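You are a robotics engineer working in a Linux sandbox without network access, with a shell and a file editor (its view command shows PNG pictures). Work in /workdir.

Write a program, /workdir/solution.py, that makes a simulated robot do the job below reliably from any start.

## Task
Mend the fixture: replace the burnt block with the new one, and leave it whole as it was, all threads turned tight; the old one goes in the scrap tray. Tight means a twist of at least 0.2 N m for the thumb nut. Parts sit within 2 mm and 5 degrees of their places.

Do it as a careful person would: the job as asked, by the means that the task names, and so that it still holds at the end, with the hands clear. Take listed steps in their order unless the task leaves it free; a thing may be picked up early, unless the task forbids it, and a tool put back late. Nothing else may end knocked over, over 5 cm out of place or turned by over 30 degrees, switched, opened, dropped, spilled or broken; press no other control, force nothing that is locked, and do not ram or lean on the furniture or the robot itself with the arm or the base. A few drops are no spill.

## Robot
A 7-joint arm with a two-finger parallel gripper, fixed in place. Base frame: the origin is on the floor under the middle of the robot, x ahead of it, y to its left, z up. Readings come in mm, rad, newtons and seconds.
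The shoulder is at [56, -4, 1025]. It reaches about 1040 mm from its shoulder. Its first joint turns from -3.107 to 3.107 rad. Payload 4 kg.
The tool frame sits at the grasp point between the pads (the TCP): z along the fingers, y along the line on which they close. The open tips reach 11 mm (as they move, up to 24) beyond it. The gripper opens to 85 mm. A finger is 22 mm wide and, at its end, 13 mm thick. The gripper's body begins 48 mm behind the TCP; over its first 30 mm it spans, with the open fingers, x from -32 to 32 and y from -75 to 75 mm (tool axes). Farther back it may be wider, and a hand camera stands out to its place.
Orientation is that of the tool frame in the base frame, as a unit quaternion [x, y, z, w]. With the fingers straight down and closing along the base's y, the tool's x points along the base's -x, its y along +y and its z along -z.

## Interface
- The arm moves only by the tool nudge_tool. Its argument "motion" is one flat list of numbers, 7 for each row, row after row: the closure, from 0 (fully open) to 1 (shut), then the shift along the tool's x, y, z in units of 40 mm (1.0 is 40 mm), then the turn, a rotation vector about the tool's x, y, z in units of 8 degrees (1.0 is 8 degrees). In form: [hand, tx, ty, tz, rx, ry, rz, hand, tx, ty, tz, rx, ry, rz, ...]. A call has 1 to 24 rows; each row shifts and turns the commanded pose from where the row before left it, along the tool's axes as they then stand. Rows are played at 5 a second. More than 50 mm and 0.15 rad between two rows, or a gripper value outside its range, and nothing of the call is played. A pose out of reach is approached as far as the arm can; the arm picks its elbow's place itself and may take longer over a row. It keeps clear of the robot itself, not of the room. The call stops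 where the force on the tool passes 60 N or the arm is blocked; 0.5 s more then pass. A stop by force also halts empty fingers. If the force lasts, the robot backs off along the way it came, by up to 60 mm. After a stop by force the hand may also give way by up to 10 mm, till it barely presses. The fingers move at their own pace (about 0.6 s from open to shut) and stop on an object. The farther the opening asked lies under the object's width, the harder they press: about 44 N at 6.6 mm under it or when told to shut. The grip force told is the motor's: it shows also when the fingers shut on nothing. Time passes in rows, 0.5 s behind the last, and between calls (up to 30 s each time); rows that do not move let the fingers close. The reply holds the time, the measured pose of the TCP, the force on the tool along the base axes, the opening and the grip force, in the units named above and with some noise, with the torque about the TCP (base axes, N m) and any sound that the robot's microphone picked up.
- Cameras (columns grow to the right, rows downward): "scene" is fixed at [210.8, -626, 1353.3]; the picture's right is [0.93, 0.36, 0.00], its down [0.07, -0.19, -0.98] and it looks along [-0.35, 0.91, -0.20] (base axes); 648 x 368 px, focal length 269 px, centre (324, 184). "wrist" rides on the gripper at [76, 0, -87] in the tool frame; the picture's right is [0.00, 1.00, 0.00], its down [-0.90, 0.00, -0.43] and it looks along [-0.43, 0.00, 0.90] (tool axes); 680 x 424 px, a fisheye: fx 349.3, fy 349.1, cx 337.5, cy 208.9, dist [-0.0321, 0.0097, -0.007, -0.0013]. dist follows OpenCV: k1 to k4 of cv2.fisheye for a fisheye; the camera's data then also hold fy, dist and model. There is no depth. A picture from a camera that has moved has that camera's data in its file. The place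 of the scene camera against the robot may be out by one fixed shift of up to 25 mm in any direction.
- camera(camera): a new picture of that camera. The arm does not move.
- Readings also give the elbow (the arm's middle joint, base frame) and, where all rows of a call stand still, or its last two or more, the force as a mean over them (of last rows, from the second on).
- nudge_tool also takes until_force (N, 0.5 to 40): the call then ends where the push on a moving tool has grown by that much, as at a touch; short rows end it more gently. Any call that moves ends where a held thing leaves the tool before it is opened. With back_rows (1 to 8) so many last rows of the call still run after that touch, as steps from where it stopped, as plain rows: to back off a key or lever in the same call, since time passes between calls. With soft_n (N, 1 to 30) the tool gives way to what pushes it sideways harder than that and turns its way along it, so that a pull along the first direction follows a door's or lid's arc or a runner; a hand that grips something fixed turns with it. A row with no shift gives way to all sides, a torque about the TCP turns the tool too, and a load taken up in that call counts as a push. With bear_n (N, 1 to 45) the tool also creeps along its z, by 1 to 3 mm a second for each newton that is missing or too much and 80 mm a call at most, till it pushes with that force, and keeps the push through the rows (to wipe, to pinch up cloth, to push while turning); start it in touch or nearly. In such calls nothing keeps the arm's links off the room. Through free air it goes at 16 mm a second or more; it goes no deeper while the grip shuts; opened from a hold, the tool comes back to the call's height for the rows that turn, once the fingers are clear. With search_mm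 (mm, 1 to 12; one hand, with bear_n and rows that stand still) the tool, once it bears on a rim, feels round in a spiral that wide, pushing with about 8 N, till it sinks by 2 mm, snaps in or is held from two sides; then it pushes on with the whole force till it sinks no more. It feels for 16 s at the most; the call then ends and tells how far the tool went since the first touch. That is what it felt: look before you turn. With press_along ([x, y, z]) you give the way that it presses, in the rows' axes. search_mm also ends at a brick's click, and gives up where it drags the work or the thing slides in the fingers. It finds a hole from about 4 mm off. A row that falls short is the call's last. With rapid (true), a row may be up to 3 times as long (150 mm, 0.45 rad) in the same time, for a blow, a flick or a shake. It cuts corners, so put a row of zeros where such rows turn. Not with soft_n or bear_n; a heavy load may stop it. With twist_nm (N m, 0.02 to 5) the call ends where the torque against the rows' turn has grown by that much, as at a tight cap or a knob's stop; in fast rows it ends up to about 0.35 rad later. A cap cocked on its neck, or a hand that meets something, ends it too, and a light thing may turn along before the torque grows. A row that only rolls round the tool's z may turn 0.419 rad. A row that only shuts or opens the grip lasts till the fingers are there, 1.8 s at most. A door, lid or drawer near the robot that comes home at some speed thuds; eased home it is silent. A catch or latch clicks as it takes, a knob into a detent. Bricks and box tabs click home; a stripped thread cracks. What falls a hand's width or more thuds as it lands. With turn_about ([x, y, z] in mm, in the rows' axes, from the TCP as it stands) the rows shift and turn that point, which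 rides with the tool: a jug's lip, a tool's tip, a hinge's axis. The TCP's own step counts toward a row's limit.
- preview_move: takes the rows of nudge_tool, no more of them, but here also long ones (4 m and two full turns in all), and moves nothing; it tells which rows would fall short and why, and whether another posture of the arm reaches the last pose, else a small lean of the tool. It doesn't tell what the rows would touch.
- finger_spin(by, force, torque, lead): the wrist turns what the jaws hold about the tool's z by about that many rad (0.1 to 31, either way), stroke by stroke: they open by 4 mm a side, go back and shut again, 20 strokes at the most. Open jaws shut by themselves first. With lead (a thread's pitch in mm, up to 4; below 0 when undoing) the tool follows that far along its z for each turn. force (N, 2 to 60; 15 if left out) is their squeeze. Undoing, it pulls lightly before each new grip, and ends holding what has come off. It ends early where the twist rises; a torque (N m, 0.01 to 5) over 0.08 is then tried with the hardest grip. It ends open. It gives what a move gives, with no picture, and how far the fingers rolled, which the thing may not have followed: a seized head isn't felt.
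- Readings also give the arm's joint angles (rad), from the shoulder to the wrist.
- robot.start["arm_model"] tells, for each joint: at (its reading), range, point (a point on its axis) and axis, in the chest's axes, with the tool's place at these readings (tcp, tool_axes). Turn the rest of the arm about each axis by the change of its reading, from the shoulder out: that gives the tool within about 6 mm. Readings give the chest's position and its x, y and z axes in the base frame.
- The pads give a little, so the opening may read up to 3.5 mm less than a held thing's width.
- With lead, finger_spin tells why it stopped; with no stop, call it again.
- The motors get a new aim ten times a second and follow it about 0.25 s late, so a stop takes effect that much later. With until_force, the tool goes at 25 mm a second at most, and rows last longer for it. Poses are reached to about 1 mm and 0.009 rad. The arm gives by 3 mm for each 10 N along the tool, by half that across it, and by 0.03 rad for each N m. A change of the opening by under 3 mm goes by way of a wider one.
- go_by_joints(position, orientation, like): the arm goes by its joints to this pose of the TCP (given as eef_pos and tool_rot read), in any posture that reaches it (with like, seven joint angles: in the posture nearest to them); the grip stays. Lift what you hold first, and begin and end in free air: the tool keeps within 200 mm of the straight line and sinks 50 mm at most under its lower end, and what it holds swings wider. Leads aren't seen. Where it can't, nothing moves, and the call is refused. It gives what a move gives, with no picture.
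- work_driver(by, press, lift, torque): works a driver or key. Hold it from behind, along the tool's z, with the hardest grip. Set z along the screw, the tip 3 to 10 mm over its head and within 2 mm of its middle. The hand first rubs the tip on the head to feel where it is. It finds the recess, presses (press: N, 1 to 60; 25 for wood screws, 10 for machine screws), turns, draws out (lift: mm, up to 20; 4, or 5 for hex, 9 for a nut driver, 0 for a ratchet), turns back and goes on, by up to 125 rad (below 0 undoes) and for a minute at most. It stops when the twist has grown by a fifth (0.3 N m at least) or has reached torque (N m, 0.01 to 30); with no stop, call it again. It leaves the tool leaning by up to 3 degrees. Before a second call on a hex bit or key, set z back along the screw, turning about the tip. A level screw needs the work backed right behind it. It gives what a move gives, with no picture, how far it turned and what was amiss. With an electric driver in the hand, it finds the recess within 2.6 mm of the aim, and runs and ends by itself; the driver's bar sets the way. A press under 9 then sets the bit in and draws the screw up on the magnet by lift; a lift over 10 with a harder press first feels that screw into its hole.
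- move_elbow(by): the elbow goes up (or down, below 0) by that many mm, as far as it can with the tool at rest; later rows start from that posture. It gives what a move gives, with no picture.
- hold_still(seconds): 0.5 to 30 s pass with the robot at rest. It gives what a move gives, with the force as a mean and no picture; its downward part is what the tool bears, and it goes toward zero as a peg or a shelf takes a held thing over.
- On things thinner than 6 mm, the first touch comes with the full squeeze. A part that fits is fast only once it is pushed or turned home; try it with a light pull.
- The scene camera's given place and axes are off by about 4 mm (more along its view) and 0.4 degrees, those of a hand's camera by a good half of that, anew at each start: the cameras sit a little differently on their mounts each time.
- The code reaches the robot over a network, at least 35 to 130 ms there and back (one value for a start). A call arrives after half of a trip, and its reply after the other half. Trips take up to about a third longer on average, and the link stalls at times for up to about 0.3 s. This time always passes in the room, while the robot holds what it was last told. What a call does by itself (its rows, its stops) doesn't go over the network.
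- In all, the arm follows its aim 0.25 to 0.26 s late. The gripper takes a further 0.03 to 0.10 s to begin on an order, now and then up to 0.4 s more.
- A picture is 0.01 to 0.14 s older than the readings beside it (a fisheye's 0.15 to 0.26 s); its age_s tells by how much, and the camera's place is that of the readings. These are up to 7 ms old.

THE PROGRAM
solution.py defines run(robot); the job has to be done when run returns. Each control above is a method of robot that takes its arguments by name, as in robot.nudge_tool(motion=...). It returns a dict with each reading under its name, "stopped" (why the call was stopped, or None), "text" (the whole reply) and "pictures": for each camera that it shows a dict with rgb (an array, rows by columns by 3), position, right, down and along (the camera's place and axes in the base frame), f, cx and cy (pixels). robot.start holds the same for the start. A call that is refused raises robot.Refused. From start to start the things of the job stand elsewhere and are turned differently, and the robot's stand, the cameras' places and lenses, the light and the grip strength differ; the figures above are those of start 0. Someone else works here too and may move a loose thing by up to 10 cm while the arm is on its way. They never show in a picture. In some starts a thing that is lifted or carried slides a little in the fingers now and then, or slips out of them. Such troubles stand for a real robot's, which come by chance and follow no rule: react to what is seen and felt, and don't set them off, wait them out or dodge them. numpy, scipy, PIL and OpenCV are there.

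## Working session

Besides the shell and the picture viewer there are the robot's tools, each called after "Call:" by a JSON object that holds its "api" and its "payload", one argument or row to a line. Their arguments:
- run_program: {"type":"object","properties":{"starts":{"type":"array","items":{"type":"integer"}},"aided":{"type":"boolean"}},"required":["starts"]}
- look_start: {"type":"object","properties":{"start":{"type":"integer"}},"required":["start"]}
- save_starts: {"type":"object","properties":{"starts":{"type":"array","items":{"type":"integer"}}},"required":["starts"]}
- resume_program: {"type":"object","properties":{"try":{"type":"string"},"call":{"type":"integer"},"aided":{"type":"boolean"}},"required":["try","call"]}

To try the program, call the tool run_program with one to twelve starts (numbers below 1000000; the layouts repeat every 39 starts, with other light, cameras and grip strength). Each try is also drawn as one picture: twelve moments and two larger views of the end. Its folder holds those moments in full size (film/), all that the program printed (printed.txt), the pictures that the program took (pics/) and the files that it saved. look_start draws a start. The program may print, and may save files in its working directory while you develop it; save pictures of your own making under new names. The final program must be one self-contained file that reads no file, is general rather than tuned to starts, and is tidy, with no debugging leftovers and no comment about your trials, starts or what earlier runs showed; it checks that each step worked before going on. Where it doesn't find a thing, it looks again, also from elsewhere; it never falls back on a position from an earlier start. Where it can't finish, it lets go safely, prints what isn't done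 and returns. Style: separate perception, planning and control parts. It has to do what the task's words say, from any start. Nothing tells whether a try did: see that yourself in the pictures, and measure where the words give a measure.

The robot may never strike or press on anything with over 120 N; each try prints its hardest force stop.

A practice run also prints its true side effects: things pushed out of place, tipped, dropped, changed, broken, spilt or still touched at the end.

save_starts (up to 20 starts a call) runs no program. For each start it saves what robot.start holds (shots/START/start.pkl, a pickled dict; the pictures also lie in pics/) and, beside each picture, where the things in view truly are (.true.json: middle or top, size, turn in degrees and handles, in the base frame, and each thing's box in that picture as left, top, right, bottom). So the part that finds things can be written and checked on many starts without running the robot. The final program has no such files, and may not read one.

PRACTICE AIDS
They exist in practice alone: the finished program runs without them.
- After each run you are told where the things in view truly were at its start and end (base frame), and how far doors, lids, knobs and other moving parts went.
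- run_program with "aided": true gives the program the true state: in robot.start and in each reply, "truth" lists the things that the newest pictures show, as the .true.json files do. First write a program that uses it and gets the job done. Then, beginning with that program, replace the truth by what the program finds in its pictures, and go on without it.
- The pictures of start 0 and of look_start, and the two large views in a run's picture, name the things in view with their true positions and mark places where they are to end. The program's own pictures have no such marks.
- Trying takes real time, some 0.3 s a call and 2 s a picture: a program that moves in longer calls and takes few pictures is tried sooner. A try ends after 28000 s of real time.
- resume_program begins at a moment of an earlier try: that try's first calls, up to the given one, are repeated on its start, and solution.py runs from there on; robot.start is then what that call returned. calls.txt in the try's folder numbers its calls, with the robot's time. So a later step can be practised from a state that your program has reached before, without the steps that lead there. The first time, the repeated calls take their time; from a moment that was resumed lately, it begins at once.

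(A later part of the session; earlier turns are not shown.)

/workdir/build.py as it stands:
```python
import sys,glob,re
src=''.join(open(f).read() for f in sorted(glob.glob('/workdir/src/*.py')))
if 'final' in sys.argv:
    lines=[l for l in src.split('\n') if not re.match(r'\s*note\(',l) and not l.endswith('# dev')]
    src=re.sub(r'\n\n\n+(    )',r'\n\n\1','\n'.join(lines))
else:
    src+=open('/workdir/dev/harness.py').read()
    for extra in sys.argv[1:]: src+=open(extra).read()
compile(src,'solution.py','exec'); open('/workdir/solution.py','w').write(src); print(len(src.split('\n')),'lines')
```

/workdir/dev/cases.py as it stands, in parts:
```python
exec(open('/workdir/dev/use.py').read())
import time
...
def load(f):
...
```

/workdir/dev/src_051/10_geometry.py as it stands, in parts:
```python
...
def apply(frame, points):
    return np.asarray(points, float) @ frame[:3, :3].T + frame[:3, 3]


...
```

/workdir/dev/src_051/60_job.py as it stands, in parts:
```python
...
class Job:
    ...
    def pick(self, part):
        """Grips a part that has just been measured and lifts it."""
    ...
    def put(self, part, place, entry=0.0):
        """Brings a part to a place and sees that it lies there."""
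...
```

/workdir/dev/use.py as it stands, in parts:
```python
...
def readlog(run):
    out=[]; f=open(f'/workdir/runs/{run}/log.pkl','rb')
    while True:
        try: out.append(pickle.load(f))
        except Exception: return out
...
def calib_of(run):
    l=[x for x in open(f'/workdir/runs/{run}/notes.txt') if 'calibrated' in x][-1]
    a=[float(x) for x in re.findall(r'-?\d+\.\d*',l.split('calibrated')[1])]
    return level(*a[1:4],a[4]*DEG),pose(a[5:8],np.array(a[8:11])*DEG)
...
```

Call:
{"api": "resume_program", "payload": {
  "try": "054_start981568",
  "call": 474,
  "aided": true
}}

```text
start 981568: the program ran to its end; ended at 846 s after 49 calls; force stops 0; side effects: none; picture: runs/055_start981568/film.png
truly, at the start (base frame, mm): new block middle [373.0, 497.0, 763.0], turned 13.0 degrees; clamp plate middle [207.0, 532.0, 795.0], turned -45.0 degrees; thumb nut middle [175.0, 565.0, 807.0], turned -45.0 degrees; thumb nut middle [240.0, 500.0, 807.0], turned -45.0 degrees; burnt block middle [207.0, 532.0, 798.0], turned -45.0 degrees; scrap tray top [481.0, 400.0, 754.0], turned -42.0 degrees
truly, at the end (base frame, mm): new block middle [207.0, 532.0, 798.0], turned -45.0 degrees; clamp plate middle [207.0, 532.0, 795.0], turned -45.0 degrees; thumb nut middle [175.0, 565.0, 807.0], turned 56.0 degrees; thumb nut middle [240.0, 500.0, 807.0], turned -132.0 degrees; burnt block middle [480.0, 400.0, 767.0], turned -76.0 degrees; scrap tray top [481.0, 400.0, 754.0], turned -42.0 degrees; scrap tray middle [481.0, 400.0, 765.0], turned -42.0 degrees; leaflet middle [-19.0, 888.0, 883.0], turned -38.0 degrees
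spin 0.22 : [[1.0, 0.0, 0.0], [0.0, 1.0, 0.0], [0.0, 0.0, 1.0]] fingers rolled: 0.995 strokes: 1
spin 0.35 : [[1.0, 0.0, 0.0], [0.0, 1.0, 0.0], [0.0, 0.0, 1.0]] fingers rolled: 0.995 strokes: 1
YAWS 1 [(-18.0, 808.0), (-75.0, 808.0), (-132.0, 807.0)]
spin 0.22 : [[1.0, 0.0, 0.0], [0.0, 1.0, 0.0], [0.0, 0.0, 1.0]] fingers rolled: 0.035 strokes: 2 stopped: the twist at the wrist rose to the torque asked for
spin 0.35 : [[1.0, 0.0, 0.0], [0.0, 1.0, 0.0], [0.0, 0.0, 1.0]] fingers rolled: 0.017 strokes: 2 stopped: the twist at the wrist rose to the torque asked for
YAWS -1 [(71.0, 807.0), (63.0, 807.0), (56.0, 807.0)]
```

```bash
cd /workdir && python3 build.py final && md5sum solution.py dev/solution_final_054.py
```

```text
1729 lines
cb6c311ae7069da180fdf1d792d494b2  solution.py
cb6c311ae7069da180fdf1d792d494b2  dev/solution_final_054.py
```

```bash
cd /workdir && cat > dev/nut_phase.py <<'EOF'
exec(open('/workdir/dev/use.py').read())
def nut_truth(r,p):
    T=[t for t in r.get('truth',[]) if t['name']=='thumb nut' and 'centre' in t and np.hypot(*(np.array(t['centre'][:2])-p[:2]))<5]
    return (T[0]['yaw'],T[0]['centre'][2]) if T else None
for d in sorted(glob.glob('/workdir/runs/'+sys.argv[1]+'_*')):
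    run=d.split('/')[-1]
    if not os.path.exists(d+'/notes.txt'): continue
    N=open(d+'/notes.txt').read().split('\n')
    if not any('STEP confirm' in l for l in N): continue
    F,E=calib_of(run); L=readlog(run); out=[]
    for side,name in ((-1,'left'),(1,'right')):
        p=apply(F,(side*46,0,0)); a=next(k for k,l in enumerate(N) if f'STEP screw on the {name}' in l); b=next(k for k,l in enumerate(N) if k>a and 'STEP' in l)
        turns=[(int(l[1:l.index(']')]),int(l.split()[2]),l.split()[3]) for l in N[a:b] if '] turn' in l]
        a=next(k for k,l in enumerate(N) if f'STEP tighten the {name}' in l); b=next(k for k,l in enumerate(N) if k>a and 'STEP' in l)
        tight=[int(l.split()[2]) for l in N[a:b] if '] turn' in l]
        first=next((nut_truth(L[i][2],p) for i in range(turns[0][0]-1,0,-1) if L[i][0]=='camera'),None)
        last=next((x for x in (nut_truth(L[i][2],p) for i in range(len(L)-1,0,-1)) if x),None)
        out.append(f"{name} on {first} end {last} strokes {len(turns)} sum {sum(t[1] for t in turns)} tight {tight}")
    print(run[:16].ljust(16),' || '.join(out))
EOF
python3 dev/nut_phase.py '05[123]' | sed 's/\.0//g'
```

```text
051_start16      left on (-116, 813) end (-166, 807) strokes 9 sum -2178 tight [-49, -29, -1] || right on (-138, 813) end (169, 807) strokes 9 sum -2182 tight [-49, -30, -6]
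051_start2005    left on (92, 813) end (43, 807) strokes 9 sum -2173 tight [-49, -29, -1] || right on (-138, 813) end (170, 807) strokes 9 sum -2178 tight [-50, -30, -6]
051_start2038    left on (-112, 813) end (-164, 807) strokes 9 sum -2178 tight [-49, -29, -17] || right on (-135, 813) end (173, 807) strokes 9 sum -2176 tight [-49, -29, -3]
051_start2044    left on (91, 813) end (39, 807) strokes 9 sum -2169 tight [-49, -29, 0] || right on (-134, 813) end (171, 807) strokes 9 sum -2175 tight [-50, -30, -4]
051_start2110    left on (86, 813) end (33, 807) strokes 9 sum -2173 tight [-49, -29, 0] || right on (-135, 813) end (174, 807) strokes 9 sum -2175 tight [-49, -29, 0]
051_start2114    left on (84, 813) end (36, 807) strokes 9 sum -2172 tight [-49, -29, -1] || right on (-135, 813) end (173, 807) strokes 9 sum -2174 tight [-50, -29, -1]
051_start2129    left on (82, 813) end (29, 807) strokes 9 sum -2174 tight [-50, -29, -1] || right on (-138, 813) end (169, 807) strokes 9 sum -2174 tight [-50, -29, -2]
051_start2148    left on (87, 813) end (35, 807) strokes 9 sum -2179 tight [-49, -29, -1] || right on (-112, 813) end (-166, 807) strokes 9 sum -2173 tight [-50, -29, -1]
051_start26      left on (94, 813) end (44, 807) strokes 9 sum -2175 tight [-49, -29, -1] || right on (-134, 813) end (173, 807) strokes 9 sum -2180 tight [-49, -30, -2]
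051_start482400  left on (89, 813) end (38, 807) strokes 9 sum -2176 tight [-49, -29, -1] || right on (-122, 813) end (-178, 807) strokes 9 sum -2183 tight [-49, -30, -14]
052_start162486  left on (-122, 813) end (-173, 807) strokes 9 sum -2179 tight [-49, -30, -7] || right on (-130, 813) end (180, 807) strokes 9 sum -2184 tight [-49, -29, -8]
052_start201914  left on (-122, 813) end (-176, 807) strokes 9 sum -2178 tight [-50, -29, -1] || right on (-139, 813) end (169, 807) strokes 9 sum -2179 tight [-49, -30, -7]
052_start228440  left on (-118, 813) end (-172, 807) strokes 9 sum -2176 tight [-49, -30, -3] || right on (-131, 813) end (177, 807) strokes 9 sum -2180 tight [-50, -30, -4]
052_start405906  left on (81, 813) end (31, 807) strokes 9 sum -2171 tight [-49, -29, -1] || right on (-135, 813) end (174, 807) strokes 9 sum -2180 tight [-49, -29, -1]
052_start503608  left on (89, 813) end (39, 807) strokes 9 sum -2166 tight [-49, -29, 0] || right on (-138, 813) end (169, 807) strokes 9 sum -2184 tight [-49, -30, -7]
052_start520890  left on (-119, 813) end (-167, 807) strokes 9 sum -2169 tight [-50, -29, 0] || right on (-132, 813) end (176, 807) strokes 9 sum -2181 tight [-49, -30, -8]
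052_start545638  left on (-123, 813) end (-175, 807) strokes 9 sum -2175 tight [-49, -29, -1] || right on (-136, 813) end (170, 807) strokes 9 sum -2179 tight [-50, -30, -1]
052_start548229  left on (-120, 813) end (-170, 807) strokes 9 sum -2170 tight [-50, -30, -1] || right on (-127, 813) end (-179, 807) strokes 9 sum -2181 tight [-49, -30, -2]
052_start575048  left on (-117, 813) end (-168, 807) strokes 9 sum -2174 tight [-49, -29, -1] || right on (-131, 813) end (176, 807) strokes 9 sum -2183 tight [-49, -30, -11]
052_start677134  left on (99, 813) end (47, 807) strokes 9 sum -2187 tight [-49, -29, -1] || right on (-139, 813) end (165, 807) strokes 9 sum -2178 tight [-49, -30, -10]
052_start965439  left on (91, 813) end (40, 807) strokes 9 sum -2175 tight [-49, -30, -2] || right on (-135, 813) end (171, 807) strokes 9 sum -2184 tight [-49, -29, -20, -49, -29, 0]
052_start98441   left on (85, 813) end (35, 807) strokes 9 sum -2172 tight [-50, -29, 0] || right on (-135, 813) end (171, 807) strokes 9 sum -2179 tight [-49, -30, -4]
053_start103184  left on (84, 813) end (34, 807) strokes 9 sum -2171 tight [-49, -29, -1] || right on (-134, 813) end (175, 807) strokes 9 sum -2179 tight [-49, -29, -1]
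053_start173977  left on (-124, 813) end (-176, 807) strokes 9 sum -2182 tight [-49, -30, -9] || right on (-129, 813) end (-179, 807) strokes 9 sum -2181 tight [-49, -30, -6]
053_start175822  left on (-122, 813) end (-170, 807) strokes 9 sum -2176 tight [-49, -30, -1] || right on (-137, 813) end (170, 807) strokes 9 sum -2184 tight [-50, -30, -4]
053_start245119  left on (82, 813) end (30, 807) strokes 9 sum -2174 tight [-50, -29, -1] || right on (-136, 813) end (172, 807) strokes 9 sum -2173 tight [-50, -29, 0]
053_start359768  left on (-130, 813) end (178, 807) strokes 9 sum -2180 tight [-49, -29, -14] || right on (-132, 813) end (176, 807) strokes 9 sum -2180 tight [-49, -30, -10]
053_start506490  left on (-126, 813) end (-179, 807) strokes 9 sum -2175 tight [-49, -30, -10] || right on (-130, 813) end (176, 807) strokes 9 sum -2179 tight [-49, -30, -9]
053_start637971  left on (91, 813) end (34, 807) strokes 9 sum -2182 tight [-49, -29, -19, -49, -29, -1] || right on (-134, 813) end (172, 807) strokes 9 sum -2183 tight [-49, -29, -1]
053_start693114  left on (-121, 813) end (-171, 807) strokes 9 sum -2173 tight [-49, -30, -2] || right on (-131, 813) end (179, 807) strokes 9 sum -2182 tight [-49, -30, -5]
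053_start697864  left on (-123, 813) end (-176, 807) strokes 9 sum -2179 tight [-49, -30, -10] || right on (-130, 813) end (178, 807) strokes 9 sum -2182 tight [-49, -30, -10]
053_start814124  left on (-120, 813) end (-170, 807) strokes 9 sum -2172 tight [-50, -29, 0] || right on (-136, 813) end (171, 807) strokes 9 sum -2180 tight [-50, -30, -6]
053_start863721  left on (98, 813) end (46, 807) strokes 9 sum -2178 tight [-49, -29, -1] || right on (-138, 813) end (169, 807) strokes 9 sum -2179 tight [-50, -30, -7]
053_start889310  left on (-117, 813) end (-166, 807) strokes 9 sum -2170 tight [-50, -29, -1] || right on (-130, 813) end (178, 807) strokes 9 sum -2178 tight [-49, -30, -6]
```

```bash
cd /workdir && for s in 981568 50794 244312; do echo "== $s"; awk '{t=$2; printf "%s:%s:%.1f ", $1, substr($4,1,3), t-p; p=t}' runs/054_start$s/calls.txt | tr ' ' '\n' | tail -100 | tr '\n' ' '; echo; done; head -3 runs/055_start981568/calls.txt; ls runs/055_start981568 runs/055_start981568/pics | head -20
```

```text
== 981568
376:hol:1.1 377:cam:0.0 378:nud:1.0 379:nud:0.8 380:hol:1.1 381:cam:0.0 382:nud:3.1 383:nud:1.0 384:nud:1.6 385:nud:0.9 386:nud:1.0 387:nud:4.3 388:nud:5.7 389:nud:1.0 390:nud:1.0 391:nud:4.4 392:nud:5.7 393:nud:0.9 394:nud:1.0 395:nud:1.0 396:nud:0.9 397:nud:1.0 398:nud:4.2 399:nud:5.2 400:nud:1.0 401:nud:0.9 402:nud:4.4 403:nud:5.0 404:nud:1.0 405:nud:4.2 406:nud:5.7 407:nud:0.9 408:nud:1.0 409:nud:4.3 410:nud:5.9 411:nud:1.0 412:nud:0.9 413:nud:1.0 414:nud:0.9 415:nud:1.0 416:nud:4.2 417:nud:5.2 418:nud:1.0 419:nud:4.4 420:nud:5.2 421:nud:1.0 422:nud:0.9 423:nud:1.0 424:nud:1.1 425:nud:0.9 426:nud:0.8 427:nud:3.0 428:nud:1.7 429:nud:1.5 430:nud:1.0 431:nud:1.0 432:nud:0.9 433:nud:1.0 434:nud:0.9 435:nud:6.4 436:nud:1.8 437:nud:1.0 438:nud:0.9 439:nud:1.0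 440:nud:4.4 441:nud:1.7 442:nud:1.0 443:nud:0.9 444:nud:1.0 445:nud:1.0 446:nud:0.7 447:nud:2.0 448:nud:1.7 449:nud:1.5 450:nud:1.0 451:nud:1.0 452:nud:7.1 453:nud:2.3 454:nud:1.0 455:nud:0.9 456:nud:1.0 457:nud:3.9 458:nud:1.7 459:nud:0.9 460:nud:1.0 461:nud:2.0 462:nud:0.9 463:nud:1.0 464:nud:0.8 465:nud:1.9 466:hol:1.1 467:cam:0.0 468:nud:3.3 469:hol:1.1 470:hol:1.1 471:cam:0.0 472:nud:2.3 473:hol:1.1 474:hol:1.0 475:cam:0.1 
== 50794
370:nud:1.0 371:nud:1.0 372:nud:1.0 373:nud:4.4 374:nud:5.7 375:nud:0.9 376:nud:1.0 377:nud:1.0 378:nud:4.4 379:nud:5.3 380:nud:1.0 381:nud:0.9 382:nud:1.0 383:nud:1.0 384:nud:4.2 385:nud:4.8 386:nud:0.9 387:nud:1.0 388:nud:1.0 389:nud:4.2 390:nud:5.2 391:nud:1.0 392:nud:1.0 393:nud:0.9 394:nud:1.0 395:nud:4.5 396:nud:5.7 397:nud:1.0 398:nud:1.0 399:nud:4.3 400:nud:5.7 401:nud:1.0 402:nud:4.2 403:nud:5.7 404:nud:1.0 405:nud:0.9 406:nud:1.0 407:nud:4.2 408:nud:4.9 409:nud:0.9 410:nud:1.1 411:nud:1.0 412:nud:0.8 413:nud:3.0 414:nud:1.7 415:nud:1.0 416:nud:1.5 417:nud:1.0 418:nud:1.0 419:nud:1.0 420:nud:6.3 421:nud:1.8 422:nud:1.0 423:nud:1.0 424:nud:0.9 425:nud:4.8 426:nud:1.6 427:nud:1.0 428:nud:1.1 429:nud:0.9 430:nud:1.0 431:nud:1.0 432:nud:1.0 433:nud:0.9 434:nud:0.8 435:nud:1.2 436:nud:1.0 437:nud:0.9 438:nud:1.6 439:nud:1.0 440:nud:1.0 441:nud:6.3 442:nud:1.8 443:nud:1.0 444:nud:1.0 445:nud:1.0 446:nud:0.9 447:nud:1.0 448:nud:4.4 449:nud:1.6 450:nud:1.0 451:nud:1.0 452:nud:0.9 453:nud:1.0 454:nud:1.0 455:nud:1.6 456:nud:1.0 457:nud:1.0 458:nud:0.8 459:nud:1.9 460:hol:1.1 461:hol:1.1 462:cam:0.0 463:nud:3.3 464:hol:1.1 465:hol:1.0 466:cam:0.1 467:nud:2.6 468:hol:1.1 469:cam:0.0 
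== 244312
347:nud:1.2 348:nud:0.8 349:hol:1.1 350:cam:0.2 351:nud:3.1 352:nud:1.0 353:nud:1.7 354:nud:1.0 355:nud:1.0 356:nud:4.5 357:nud:5.6 358:nud:1.1 359:nud:1.0 360:nud:1.0 361:nud:1.1 362:nud:4.4 363:nud:6.2 364:nud:1.0 365:nud:1.1 366:nud:1.1 367:nud:1.0 368:nud:1.0 369:nud:4.4 370:nud:5.9 371:nud:1.0 372:nud:1.0 373:nud:4.3 374:nud:5.7 375:nud:1.1 376:nud:1.0 377:nud:4.2 378:nud:4.9 379:nud:1.0 380:nud:1.0 381:nud:4.3 382:nud:5.7 383:nud:1.0 384:nud:1.0 385:nud:4.3 386:nud:5.7 387:nud:1.0 388:nud:1.1 389:nud:1.0 390:nud:1.0 391:nud:1.1 392:nud:4.4 393:nud:5.8 394:nud:1.2 395:nud:1.1 396:nud:1.0 397:nud:0.9 398:nud:2.2 399:nud:1.0 400:nud:1.7 401:nud:1.0 402:nud:1.2 403:nud:6.0 404:nud:1.9 405:nud:1.0 406:nud:1.1 407:nud:1.0 408:nud:4.8 409:nud:1.6 410:nud:1.1 411:nud:1.0 412:nud:1.0 413:nud:1.0 414:nud:1.0 415:nud:0.8 416:nud:1.3 417:nud:1.6 418:nud:1.0 419:nud:1.0 420:nud:1.0 421:nud:1.1 422:nud:1.0 423:nud:7.0 424:nud:1.9 425:nud:1.0 426:nud:1.0 427:nud:1.0 428:nud:4.5 429:nud:1.6 430:nud:1.1 431:nud:1.0 432:nud:2.0 433:nud:1.0 434:nud:1.0 435:nud:0.8 436:nud:2.1 437:hol:1.1 438:hol:1.2 439:cam:0.1 440:nud:3.3 441:hol:1.2 442:hol:1.1 443:cam:0.1 444:nud:3.1 445:hol:1.1 446:cam:0.2 
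1 1.1 s hold_still
2 1.1 s camera
3 5.6 s go_by_joints
runs/055_start981568:
calls.txt
film
film.png
log.pkl
notes.txt
pics
printed.txt
solution.py

runs/055_start981568/pics:
527_wrist.json
527_wrist.png
535_wrist.json
535_wrist.png
543_wrist.json
543_wrist.png
547_wrist.json
547_wrist.png
558_wrist.json
```

```bash
cd /workdir && python3 - <<'EOF'
import glob,json,numpy as np
def heads(run):
    out=[]
    for f in sorted(glob.glob(f'/workdir/runs/{run}/pics/*_wrist.json')):
        j=json.load(open(f)); r,dn,a=(np.array(j[k]) for k in('right','down','along'))
        x=-0.90*dn-0.43*a; z=-0.43*dn+0.90*a; p=np.array(j['position'])-76*x+87*z
        out.append((f.split('/')[-1][:3],p,np.degrees(np.arctan2(x[1],x[0]))))
    return out
for run,end in (('054_start981568',77),('054_start50794',170),('054_start244312',168)):
    H=heads(run); park,pick,put=H[14],H[-7],H[-5]
    s=(park[2]-pick[2]+put[2]+180)%360-180
    print(run,'parked',park[0],round(park[2]),'z',round(park[1][2]-785),'| picked',pick[0],round(pick[2]),'z',round(pick[1][2]-785),'| put on',put[0],round(put[2]),'z',round(put[1][2]-785),'| sum',round(s),'end',end,'end-sum',round((end-s)%360))
EOF
```

```text
054_start981568 parked 177 -154 z 29 | picked 399 38 z 47 | put on 422 38 z 47 | sum -155 end 77 end-sum 232
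054_start50794 parked 173 -155 z 27 | picked 392 37 z 47 | put on 408 38 z 47 | sum -154 end 170 end-sum 324
054_start244312 parked 171 -155 z 28 | picked 376 37 z 46 | put on 391 38 z 47 | sum -155 end 168 end-sum 323
```

```bash
cd /workdir && md5sum solution.py dev/solution_final_054.py && ls && ls src dev && wc -l src/* solution.py
```

```text
cb6c311ae7069da180fdf1d792d494b2  solution.py
cb6c311ae7069da180fdf1d792d494b2  dev/solution_final_054.py
build.py
dev
dump.py
mont.py
pics
runs
sh.py
shots
shp.py
solution.py
src
start0
vis.py
dev:
base.py
brief.sh
calib.py
calib2.py
calib3.py
calib4.py
cases
cases.py
casts.py
contact.py
edit.py
eval_cases.py
events.py
faint.py
fitblock.py
fitblock2.py
harness.py
last_look.py
lib0.py
lying_test.py
make_cases.py
nut_phase.py
p1.py
p2.py
p3.py
p4.py
p5.py
p6.py
p7.py
p_dim.py
p_drop.py
p_drop_block.py
p_drop_plate.py
p_first.py
p_inject.py
p_leaflet.py
p_mast.py
p_moved.py
p_slide.py
p_tight.py
p_tight2.py
p_tight3.py
p_tight4.py
p_twist_end.py
pool.json
rec.sh
rules.py
rules_show.py
samples.py
show_eval.py
solution_017.py
solution_022.py
solution_final_046.py
solution_final_050.py
solution_final_054.py
src_018
src_020
src_022
src_026
src_030
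src_041
src_045
src_050
src_051
t_fix.py
track.py
track_pics.py
truth_end.py
use.py
wb.py

src:
10_geometry.py
20_models.py
30_perception.py
35_parts.py
40_planning.py
50_control.py
60_job.py
    71 src/10_geometry.py
   192 src/20_models.py
   196 src/30_perception.py
   189 src/35_parts.py
   229 src/40_planning.py
   164 src/50_control.py
   716 src/60_job.py
  1728 solution.py
  3485 total
```

```bash
cd /workdir && cat src/60_job.py
```

```text
# ----------------------------------------------------------------------------------------------
# The job
# ----------------------------------------------------------------------------------------------

GOOD_FIT, CLEAR_FIT = 0.55, 0.78
SURE_ENOUGH, VERY_SURE = {PLATE: 0.5, NEW_BLOCK: 0.35, NUT: 0.3, OLD_BLOCK: 0.25}, 0.6
TRIES = 12
UPRIGHT = 5 * DEG
NUT_GAP = 34.5
PLATE_ENTRY, NUT_ENTRY = STUD_TOP - PLATE_Z, STUD_TOP - NUT_Z - THREAD_LENGTH
SEAT_TWIST, FINAL_TWIST, PROOF_TWIST = 0.18, 0.70, 0.35
SURVEY_LOOKS = ((0, 170, 30, 0), (-110, 90, 5, 0), (0, 90, 0, 0), (0, 80, 60, 25), (80, 80, 35, 25), (80, 90, 5, 0))


class Part:
    """What is known of a loose thing.

    place: where it is taken to be; rest: a flat place kept for it; astray: it may lie in any way;
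    doubted: the last look before a grip missed it, so it gets measured once more.
    """

    def __init__(self, name, kind):
        self.name, self.kind = name, kind
        self.place, self.rest = None, None
        self.astray, self.doubted = False, False

    def seen_at(self, place):
        """Takes a new measurement, keeping track of which end and face of the part is which.

        A plate that has tipped onto its edge has turned its top face the way that it went.
        """
        way = place[:2, 3] - self.place[:2, 3] + 30 * self.place[:2, 2]
        if self.kind is PLATE and tilt(place) > 80 * DEG and place[:2, 2] @ way < 0:
            place = turned_over(place)
        self.place = max(equal_places(self.kind, place), key=lambda equal: equal[:3, 0] @ self.place[:3, 0])


class Job:
    def __init__(self, robot):
        self.arm = Arm(robot)
        self.reach = self.arm.reach
        self.fixture = None
        self.nuts = {-1: Part("left thumb nut", NUT), 1: Part("right thumb nut", NUT)}
        self.plate = Part("clamp plate", PLATE)
        self.old_block = Part("burnt block", OLD_BLOCK)
        self.new_block = Part("new block", NEW_BLOCK)
        self.tray = Part("scrap tray", TRAY)
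        self.held, self.grip = None, None
        self.failed_grips = []

    def steps(self):
        """The steps of the job in their order, each with what it achieves."""
        steps = [("find the fixture, the new block and the tray", self.survey)]
        steps += [(f"take off the {nut.name}", lambda s=side: self.take_nut_off(s)) for side, nut in self.nuts.items()]
        steps += [("take off the clamp plate", lambda: self.put(self.plate, self.plate.rest)),
                  ("put the burnt block in the scrap tray", self.scrap),
                  ("put the new block on its pins", lambda: self.put(self.new_block, self.fixture, PIN_TOP)),
                  ("put the clamp plate back", lambda: self.put(self.plate, self.plate_seat, PLATE_ENTRY))]
        steps += [(f"screw on the {nut.name}", lambda s=side: self.put_nut_on(s)) for side, nut in self.nuts.items()]
        steps += [(f"tighten the {nut.name}", lambda s=side: self.tighten(s)) for side, nut in self.nuts.items()]
        return steps + [("confirm that all parts are in their places", self.inspect)]

    # Places

    def on_fixture(self, x, y, z):
        return self.fixture @ pose((x, y, z))

    def nut_seat(self, side, rise=0.0):
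        return self.on_fixture(side * STUD_X, 0, NUT_Z + rise)

    @property
    def plate_seat(self):
        return self.on_fixture(0, 0, PLATE_Z)

    @property
    def deck(self):
        return self.fixture[2, 3]

    @property
    def bench(self):
        return self.deck - DECK_HEIGHT

    def over_deck(self, place):
        x, y, _ = apply(inverse(self.fixture), place[:3, 3])
        return DECK[0] < x < DECK[1] and DECK[2] < y < DECK[3]

    def over_tray(self, place, margin=0.0):
        if self.tray.place is None:
            return False
        local = apply(inverse(self.tray.place), place[:3, 3])
        return np.all(np.abs(local[:2]) < np.array(TRAY.outline) / 2 + margin)

    def floor_under(self, place):
        return self.deck if self.over_deck(place) else self.bench + TRAY_FLOOR * self.over_tray(place)

    def clear_height(self):
        """The tool's height at which the fingers and what they hold pass over the fixture."""
        below = FINGER_REACH if self.held is None else max(FINGER_REACH, self.grip[2, 3])
        over = 25 * any(part.astray for part in self.parts())
        return self.deck + NUT_Z + NUT.top + 5 + below + over

    def parts(self):
        return [*self.nuts.values(), self.plate, self.old_block, self.new_block, self.tray]

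    def things(self, but=None):
        """The shapes that are known to lie about, with their poses."""
        others = [part for part in self.parts() if part not in (but, self.held) and part.place is not None]
        return [(BARE_FIXTURE, self.fixture)] + [(part.kind.shape, part.place) for part in others]

    def obstacles(self, but):
        return self.things(but) + [(GROUND, self.fixture)]

    def in_hand(self):
        return [] if self.held is None else [(self.held.kind.shape, self.arm.tool @ self.grip)]

    # Looking

    def look_at(self, point, bearing, height, back=30.0, lean=0.0):
        """A view of the point from above, the tool so far over it and back from it."""
        way = self.reach.outward(point) + bearing
        place = point + height * UP - back * np.array([np.cos(way), np.sin(way), 0])
        self.arm.travel(self.reach.leaned(tool_down(place, way, lean)), self.clear_height())
        return self.arm.look()

    def look_outward(self, azimuth, radius, height):
        """A view from high up in one direction, reached in swings of at most 60 degrees round the shoulder."""
        spoke = np.array([radius * np.cos(azimuth), radius * np.sin(azimuth), height - self.reach.shoulder[2]])
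        for _ in range(4):
            swing = wrap(azimuth - self.reach.outward(self.arm.tool[:3, 3]))
            left = swing - np.clip(swing, -60 * DEG, 60 * DEG)
            goal = level(*self.reach.shoulder, -left) @ tool_down(spoke, azimuth, 32 * DEG)
            if not self.arm.swing_to(goal):
                self.arm.move(goal)
            if left == 0:
                break
        return self.arm.look()

    def search_fixture(self):
        """Looks round from high up till two views from different places agree on the fixture."""
        def within_reach(view):
            return [place for place in find_fixture(view)
                    if self.reach.allows(self.reach.leaned(tool_down(place[:3, 3], 0)))]

        height = max(self.arm.tool[2, 3], self.reach.shoulder[2] + 75)
        view = self.arm.look()
        found = within_reach(view)
        rows, columns = np.nonzero(view.mask(BLUE) * (view.hsv[..., 1] > 0.35))
        if found:
            hint = found[0][:3, 3]
        elif len(rows) > 200:
            hint = view.camera[:3, 3] + 450 * view.ray((np.median(columns), np.median(rows)))
        else:
            hint = self.arm.tool[:3, 3]
        for radius in (430, 330, 530):
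            for offset in (0, 35, -35, 70, -70, 105, -105):
                azimuth = np.clip(self.reach.outward(hint) + offset * DEG, *AZIMUTH_RANGE)
                for first in within_reach(self.look_outward(azimuth, radius, height)):
                    azimuth = self.reach.outward(first[:3, 3]) - 10 * DEG
                    view = self.look_outward(azimuth, radius + 20, height)
                    for second in within_reach(view):
                        if np.linalg.norm(first[:3, 3] - second[:3, 3]) < 12:
                            return second, view
        raise Unfinished("the fixture was not found")

    def survey(self):
        self.fixture, overview = self.search_fixture()
        for _ in range(3):
            middle = apply(self.fixture, (0, 50, 0))
            views = [self.look_at(middle, bearing * DEG, height, back, lean * DEG)
                     for bearing, height, back, lean in SURVEY_LOOKS]
            self.fixture, self.arm.mount_error, support = calibrate(views, self.fixture)
            note("calibrated", support, self.fixture[:3, 3], heading(self.fixture[:3, 0]) / DEG, self.arm.mount_error[:3, 3], rotvec(self.arm.mount_error) / DEG)
            if support > 0.8:
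                break
        else:
            raise Unfinished("the fixture could not be measured")
        for side, nut in self.nuts.items():
            nut.place, nut.rest = self.nut_seat(side), self.on_fixture(side * 36, 90, 0)
        self.plate.place, self.plate.rest = self.plate_seat, self.on_fixture(0, 50, GUIDE_TOP)
        self.old_block.place = self.fixture
        overview.camera = overview.stated @ self.arm.mount_error
        for part in (self.tray, self.new_block):
            part.place = self.spot(part, overview, self.fixture[:3, 3], 520, CLEAR_FIT)
            if part.place is None:
                self.search(part)
        self.old_block.rest, self.new_block.rest = shifted(self.tray.place, TRAY_FLOOR * UP), self.new_block.place

    def spot(self, part, view, middle, radius, least=GOOD_FIT):
        """The pose at which the view shows the part lying within the radius, or None."""
        kind, others, found = part.kind, self.things(but=part), []
        if kind is TRAY:
            return find_tray(view, self.bench, middle, radius, others + self.in_hand())
        if part.place is not None:
            found.append(fit_resting([view], kind, part.place, others))
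            if found[0][1] > CLEAR_FIT:
                note("spot", part.name, "as expected", found[0][1], self.describe(found[0][0]))
                return found[0][0]
        patches = self.patches(part, [view], [view.mask(kind.colour)], middle, radius)
        found += [fit_resting([view], kind, patch, others) for patch in patches
                  if self.on_floor(part, patch, view) and not self.over_tray(patch, 8)]
        note("spot", part.name, [(round(s, 2), self.describe(p)) for p, s in found])
        place, support = max(found, key=lambda fit: fit[1], default=(None, 0))
        return place if support > least else None

    def patches(self, part, views, masks, middle, radius):
        """Where the masks show something like the part, at the height of the bench or of the deck."""
        return [patch for floor in (self.bench, self.deck)
                for patch in colour_patches(views, masks, part.kind, floor, middle, radius)
                if not self.is_twin(part, patch)]

    def is_twin(self, part, place):
        return any(nut is not part and nut.kind is part.kind and apart(nut.place, place) < 18
                   for nut in self.nuts.values())

    def on_floor(self, part, place, view):
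        """Whether a place is on the deck, in the tray or on the bench's mat."""
        if abs(self.floor_under(place) - place[2, 3]) > TRAY_FLOOR + 1:
            return False
        around = apply(place, circle((0, 0, 0), max(part.kind.outline) / 2 + 12, 24)[0])
        return self.over_deck(place) or self.over_tray(place) or view.share(TEAL, around) > 0.3

    def wide_views(self, part):
        """Views from over the part's last place, then from all round the fixture, each with its middle."""
        middle = apply(self.fixture, (0, 50, 0))
        looks = [(middle, bearing * DEG, 160, 20, 35 * DEG) for bearing in (-90, 0, 90)]
        looks += [(middle, bearing * DEG, 200, 0, 0) for bearing in (0, -100)]
        if part.place is not None:
            looks = [(np.r_[part.place[:2, 3], self.deck], 0, 130, 40, 10 * DEG)] + looks
        return ((self.look_at(*look), look[0]) for look in looks)

    def search(self, part):
        """Finds a part that stands upright somewhere on the bench."""
        for least in (CLEAR_FIT, GOOD_FIT):
            for view, middle in self.wide_views(part):
                place = self.spot(part, view, middle, 520, least)
                if place is not None:
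                    part.place = place
                    return
        raise Unfinished(f"the {part.name} was not found")

    def examine(self, part, hint):
        """The pose of a part that lies near the hint in any way, as seen from four sides, or None."""
        self.arm.ask_gap(FULL_GAP)
        middle = np.r_[hint[:2, 3], self.deck]
        bearings = np.array([-135, -45, 45, 135]) * DEG * (1 if self.arm.bearing < 0 else -1)
        views = [self.look_at(middle, bearing, self.clear_height() - self.deck, -10) for bearing in bearings]
        self.follow_nuts(views, but=part)
        return self.make_out(part, views, hint)

    def make_out(self, part, views, hint):
        """The pose that the views make surest for the part, at the hint or at a patch of its colour, or None."""
        masks = [likeness(view, part.kind, self.fixture) for view in views]
        patches = sorted(self.patches(part, views, masks, hint[:3, 3], 130), key=lambda patch: apart(patch, hint))
        tried, best = [], (None, SURE_ENOUGH[part.kind])
        for patch in [hint, *patches]:
            point = np.r_[patch[:2, 3], self.floor_under(patch) + 12]
            if best[1] < VERY_SURE and len(tried) < 6 and all(np.linalg.norm(point - other) > 12 for other in tried):
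                tried.append(point)
                place, sureness = find_lying(views, masks, part.kind, point, self.things(part), self.fixture)
                note("examined", part.name, self.describe(patch), self.describe(place), sureness)
                if sureness > best[1] and not self.is_twin(part, place):
                    best = place, sureness
        return best[0]

    def locate(self, part):
        """Finds a part that has gone astray: near its last place, else wherever its colour shows."""
        def hints():
            yield part.place
            for view, middle in self.wide_views(part):
                patches = self.patches(part, [view], [likeness(view, part.kind, self.fixture)], middle, 400)
                patches = [patch for patch in patches
                           if apart(patch, part.place) < 250 and self.on_floor(part, patch, view)]
                yield from sorted(patches, key=lambda patch: apart(patch, part.place))[:3]

        part.astray, tried = True, []
        for hint in hints():
            if all(apart(hint, other) > 30 for other in tried):
                tried.append(hint)
                place = self.examine(part, hint)
                if place is not None and apart(place, hint) > 50:
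                    place = self.examine(part, place)
                if place is not None:
                    return part.seen_at(place)
        raise Unfinished(f"the {part.name} was not found")

    def loose_nuts(self):
        return [nut for side, nut in self.nuts.items()
                if nut is not self.held and apart(nut.place, self.nut_seat(side)) > 8]

    def follow_nuts(self, views, but=None):
        """Notes where the views show the nuts that lie about, in case they were moved."""
        for nut in self.loose_nuts():
            if nut is not but:
                seen = [self.spot(nut, view, nut.place[:3, 3], 130) for view in views]
                nut.place = min((place for place in seen if place is not None),
< truncated lines 296-396 >
... that."""
        arm = self.arm
        part.astray = True
        goal = plan_lay_out(part.kind, self.grip, arm.load, part.rest, self.obstacles(part), self.reach, arm.bearing)
        note("lay out", self.describe(goal), self.describe(goal @ self.grip))
        try:
            if not arm.go_vertically(10, 20, 3):
                raise Stopped(f"the {part.name} did not come up")
            self.withdraw()
            arm.travel(shifted(goal, 15 * UP), self.clear_height(), 20)
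            arm.go_vertically(-25, 4, 2)
            note("laid", self.describe(arm.tool @ self.grip), arm.reading["wrist_force"])
        finally:
            self.release()
        arm.move(arm.tool @ pose((0, 0, -40)), 4, until_force=10)

    def check_grip(self):
        """Measures how the part lies in the fingers."""
        before = self.grip  # dev
        self.grip = find_grip(self.arm.look(), self.held.kind, self.grip)
        note("grip", self.held.name, self.grip[:3, 3], self.grip[:3, 3] - before[:3, 3], rotvec(self.grip @ inverse(before)) / DEG)

    def choose_turn(self, place):
        """The place turned for the held part: the plate as it was, else with room for the fingers and little turn."""
        arm, others = self.arm, self.obstacles(self.held)

        def cost(equal):
            tool = equal @ inverse(self.grip)
            bearing, lack = self.reach.bearing(tool), max(3 - finger_room(tool, arm.load + 9, others), 0)
            reversed_plate = self.held is self.plate and equal[:3, 0] @ place[:3, 0] < 0
            return abs(bearing - arm.bearing) + 2 * lack + 30 * reversed_plate + 100 * (abs(bearing) > BEARING_LIMIT)

        return min(equal_places(self.held.kind, place), key=cost)

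    def set_down(self, place, entry):
        """Lowers the held part and tells whether it got to the place; pins or studs begin 'entry' over that."""
        arm, place = self.arm, self.choose_turn(place)

        def aim(height):
            return self.reach.leaned(shifted(place, height * UP) @ inverse(self.grip))

        def height():
            return (arm.tool @ self.grip)[2, 3] - place[2, 3]

        def lower():
            arm.go_vertically(-height() - 6, 5, 1.5)
            self.check_grip()
            note("lowered", self.describe(arm.tool @ self.grip), arm.reading["wrist_force"])

        arm.travel(aim(max(entry + 12, 16)), self.clear_height(), 25)
        self.check_grip()
        if arm.move(aim(entry + 3), 3, until_force=5) and entry:
            arm.trim(aim(entry + 3), 0.35)
        note("hover", self.describe(arm.tool @ self.grip), arm.reading["wrist_force"])
        lower()
        caught_at = np.inf
        while entry and 2.2 < height() < caught_at - 2:
            caught_at = height()
            arm.feel_for_hole()
            note("felt", self.describe(arm.tool @ self.grip), arm.reading["wrist_force"])
            lower()
        return height() < (3.0 if entry else 6.0)

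    def release(self):
        """Opens the fingers a little and notes where the part was left."""
        part, self.held, self.arm.load = self.held, None, None
        part.place = self.arm.tool @ self.grip
        self.arm.set_gap(self.arm.gap + 9)

    def withdraw(self):
        """Takes the hand up to the clear height and sets it upright there."""
        arm, now = self.arm, self.arm.tool
        if now[2, 3] < self.clear_height():
            arm.move(self.reach.leaned(shifted(now, (self.clear_height() - now[2, 3]) * UP)), 15)
        upright = self.reach.leaned(tool_down(arm.tool[:3, 3], heading(now[:3, 0])))
        if np.linalg.norm(rotvec(inverse(now) @ upright)) > 15 * DEG:
            arm.move(upright)

    def recover(self):
        """After a step that failed: lets go of what is not held properly, and backs off upward."""
        arm = self.arm
        arm.pause()
        if self.held is not None and not arm.holds(arm.load):
            self.held.astray = True
            self.release()
        elif self.held is None and arm.reading["grip_force"] > 2:
            arm.set_gap(arm.gap + 9)
        try:
            self.withdraw()
        except Stopped:
            self.recover()

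    def persist(self, attempt, failure):
        """Repeats an attempt till it reports success; after a mishap the hand is first taken clear."""
        for _ in range(TRIES):
            try:
                if attempt():
                    return
            except Stopped as mishap:
                note("MISHAP", mishap, self.arm.reading["text"])
                self.recover()
        raise Unfinished(failure)

    def put(self, part, place, entry=0.0):
        """Brings a part to a place and sees that it lies there."""
        def is_there():
            askew = wrap(heading(part.place[:3, 0]) - heading(place[:3, 0]), np.pi) * bool(part.kind.symmetry)
            near = apart(part.place, place) < (1.8 if entry else 6) and abs(part.place[2, 3] - place[2, 3]) < 1.5
            return near and tilt(part.place) < 3 * DEG and abs(askew) < (4 if entry else 8) * DEG

        def attempt():
            if self.held is not part:
                self.find(part)
                if is_there():
                    return True
                if part.kind is not NUT:
                    self.clear_way(part, place)
                self.pick(part)
            if not self.set_down(place, entry):
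                self.make_room(part, place)
                return False
            self.release()
            self.withdraw()
            part.place = level(*part.place[:2, 3], place[2, 3], heading(part.place[:3, 0]))
            seen = self.spot(part, self.arm.look(), place[:3, 3], 130)
            if seen is not None:
                part.seen_at(seen)
            part.astray = seen is None or not is_there()
            return not part.astray

        self.persist(attempt, f"the {part.name} could not be put in its place")
        part.astray = False

    def make_room(self, part, place):
        """After a part would not go down: lays it aside and takes away any nut that is in its way."""
        note("NO ROOM", part.name)
        self.withdraw()
        if place is not part.rest:
            self.set_down(part.rest, 0.0)
        elif part is self.plate:
            self.set_down(self.plate_seat, PLATE_ENTRY)
        else:
            self.set_down(self.on_fixture(0, 115, 0), 0.0)
        self.release()
        part.astray = True
        self.withdraw()
        self.follow_nuts([self.look_at(place[:3, 3], bearing * DEG, 110) for bearing in (-60, 60)], but=part)
        self.clear_way(part, place)

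    def clear_way(self, part, place):
        """Takes back to its rest any nut that is known to stand where the part may go, unless the part is on it."""
        for nut in self.loose_nuts():
            to_part, *to_goals = (part.kind.shape.distances(apply(inverse(at), nut.place[None, :3, 3]))[0]
                                  for at in (part.place, place, part.rest))
            if nut is not part and apart(nut.place, nut.rest) > 6 and to_part > 14 and min(to_goals) < 40:
                self.put(nut, nut.rest)

    def scrap(self):
        """Lays the burnt block in the tray, wherever that stands by then."""
        block = self.old_block

        def attempt():
            if block.astray and self.scrapped():
                return True
            if self.held is not block:
                self.find(block)
                self.pick(block)
            self.look_for_tray()
            yaw = heading((self.arm.tool @ self.grip)[:3, 0])
            if not self.set_down(level(*block.rest[:3, 3], yaw), 0.0):
                raise Stopped("the burnt block met something over the tray")
            self.release()
            self.withdraw()
            block.astray = not self.scrapped()
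            return not block.astray

        self.persist(attempt, "the burnt block could not be laid in the tray")
        block.astray = False

    def scrapped(self):
        """Whether the tray is seen to hold something of the block's size."""
        view = self.look_for_tray()
        note("in the tray", filled_area(view, self.tray.place))
        return filled_area(view, self.tray.place) > 400

    def look_for_tray(self):
        """A view of the tray from above, after following it to where it now stands."""
        for _ in range(3):
            middle = np.r_[self.tray.place[:2, 3], self.deck]
            view = self.look_at(middle, self.arm.bearing, self.clear_height() - self.deck + 35, 35)
            place = self.spot(self.tray, view, middle, 220)
            note("tray", place is not None and self.describe(place))
            if place is None:
                self.search(self.tray)
                continue
            moved, self.tray.place = apart(place, self.tray.place), place
            self.old_block.rest = shifted(place, TRAY_FLOOR * UP)
            if moved < 25:
                return view
        raise Stopped("the scrap tray could not be made out from near by")

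    # The thumb nuts

    def grip_nut(self, side, bearing):
        """Shuts the fingers on a nut on its stud, true to the stud's axis."""
        arm, point = self.arm, apply(self.nuts[side].place, (0, 0, NUT.tips + FINGER_REACH))
        tool = self.reach.leaned(tool_down(point, self.reach.outward(point) + bearing))
        arm.ask_gap(NUT_GAP)
        if apart(arm.tool, tool) > 4 or arm.tool[2, 3] > tool[2, 3] + 8:
            above = shifted(tool, (NUT.top - NUT.tips + 5) * UP)
            arm.travel(above, self.clear_height())
            arm.trim(above, 0.8)
            if not arm.move(tool, 4, until_force=6):
                raise Stopped("the fingers met something beside the nut")
        else:
            arm.play([arm.row()] + arm.rows_to_roll(self.reach.bearing(tool) - arm.bearing) + [arm.row()])
        arm.trim(tool, 0.6, 4)
        arm.set_gap(0)
        if not arm.holds(NUT.widths[0]):
            raise Stopped(f"the {self.nuts[side].name} is not between the fingers")

    def turn_nut(self, side, angle, step=0.41, press=0.0, **options):
        """Turns the gripped nut, following its thread; tells whether the twist ended the turn."""
        arm, before = self.arm, self.arm.bearing
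        rows = [arm.row((0, 0, press))] if press else []
        arm.play(rows + arm.rows_to_roll(angle, angle * PITCH / (2 * np.pi), step), **options)
        rise = self.rise(side) + (arm.bearing - before) * PITCH / (2 * np.pi)
        self.nuts[side].place = self.nut_seat(side, np.clip(rise, 0, THREAD_LENGTH))
        note("turn", round((arm.bearing - before) / DEG), bool(arm.reading["stopped"]), self.describe(arm.tool), arm.reading["wrist_force"], arm.reading["moment"], arm.reading["grip_force"])
        return "torque" in (arm.reading["stopped"] or "")

    def rise(self, side):
        """How far up its thread a nut is reckoned to be."""
        return self.nuts[side].place[2, 3] - self.nut_seat(side)[2, 3]

    def take_nut_off(self, side):
        nut = self.nuts[side]

        def attempt():
            for _ in range(14):
                self.grip_nut(side, -SWEEP)
                gripped = inverse(self.arm.tool) @ nut.place
                self.turn_nut(side, 2 * SWEEP)
                if self.rise(side) > THREAD_LENGTH - 0.3 and self.arm.go_vertically(4, 4, 1):
                    self.take(nut, squared_up(NUT, gripped))
                    return True
            raise Unfinished(f"the {nut.name} does not come off")

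        self.persist(attempt, f"the {nut.name} could not be unscrewed")
        self.put(nut, nut.rest)

    def put_nut_on(self, side):
        nut = self.nuts[side]

        def attempt():
            for _ in range(16):
                self.grip_nut(side, SWEEP)
                press = 1.5 * (self.rise(side) > THREAD_LENGTH - 1.2 * PITCH)
                if self.turn_nut(side, -2 * SWEEP, press=press, twist_nm=SEAT_TWIST) and self.rise(side) < 1.5:
                    return True
            raise Unfinished(f"the {nut.name} does not run down its thread")

        start = self.nut_seat(side, THREAD_LENGTH)
        self.put(nut, start, NUT_ENTRY)
        nut.place = start
        self.persist(attempt, f"the {nut.name} could not be screwed on")
        nut.place = self.nut_seat(side)
        self.arm.set_gap(NUT_GAP)

    def tighten(self, side):
        """Turns the nut finger-tight, then proves with a fresh grip that it resists a set twist."""
        def attempt():
            for angle, twist in ((50, FINAL_TWIST), (30, FINAL_TWIST), (20, PROOF_TWIST)):
                self.grip_nut(side, 30 * DEG)
                resisted = self.turn_nut(side, -angle * DEG, 2.5 * DEG, twist_nm=twist)
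            return resisted

        self.persist(attempt, f"the {self.nuts[side].name} does not get tight")
        self.arm.set_gap(NUT_GAP)

    def inspect(self):
        """Sees that the burnt block is in the tray, the new one under the plate and the nuts down."""
        self.withdraw()
        self.old_block.astray = True
        self.scrap()
        views = [self.look_at(self.fixture[:3, 3], bearing * DEG, 100, 30, 15 * DEG) for bearing in (-40, 50)]
        seats = [(self.plate, self.plate_seat)] + [(nut, self.nut_seat(side)) for side, nut in self.nuts.items()]
        for part, seat in seats:
            seen, support = fit_pose(views, part.kind.shape, seat, (2, 2, 2, 0.02, 0.02, 0.02), self.things(part))
            note("final", part.name, support, self.describe(seen))
            if support < GOOD_FIT or apart(seen, seat) > 2 or abs(seen[2, 3] - seat[2, 3]) > 2.5:
                raise Unfinished(f"the {part.name} is not seen in its place")
        note("orange", [view.share(ORANGE, apply(self.fixture, circle((0, 0, 19), 7, 16)[0])) for view in views])
        if max(view.share(ORANGE, apply(self.fixture, circle((0, 0, 19), 7, 16)[0])) for view in views) < 0.5:
            raise Unfinished("the new block is not seen in the plate's window")

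    def let_go(self):
        """Sets down whatever is held where the hand is, and takes the hand away."""
        arm = self.arm
        width, arm.load = arm.load, None
        if self.held is not None and arm.holds(width):
            arm.go_vertically(self.bench - 3 - (arm.tool @ self.grip)[2, 3], 4, 2)
        self.held = None
        arm.set_gap(min(arm.gap + 9, FULL_GAP))
        if self.fixture is not None:
            self.withdraw()


def run(robot):
    job = Job(robot)
    steps = job.steps()
    for index, (_, step) in enumerate(steps):
        note("STEP", steps[index][0], job.arm.reading["t"])
        try:
            step()
        except Exception as trouble:  # Whatever went wrong, the hand must not be left holding a part.
            note("TROUBLE", __import__("traceback").format_exc())
            job.let_go()
            print(f"Stopped: {trouble}. Not done: {'; '.join(name for name, _ in steps[index:])}.")
            return
    print("The fixture is mended.")
```

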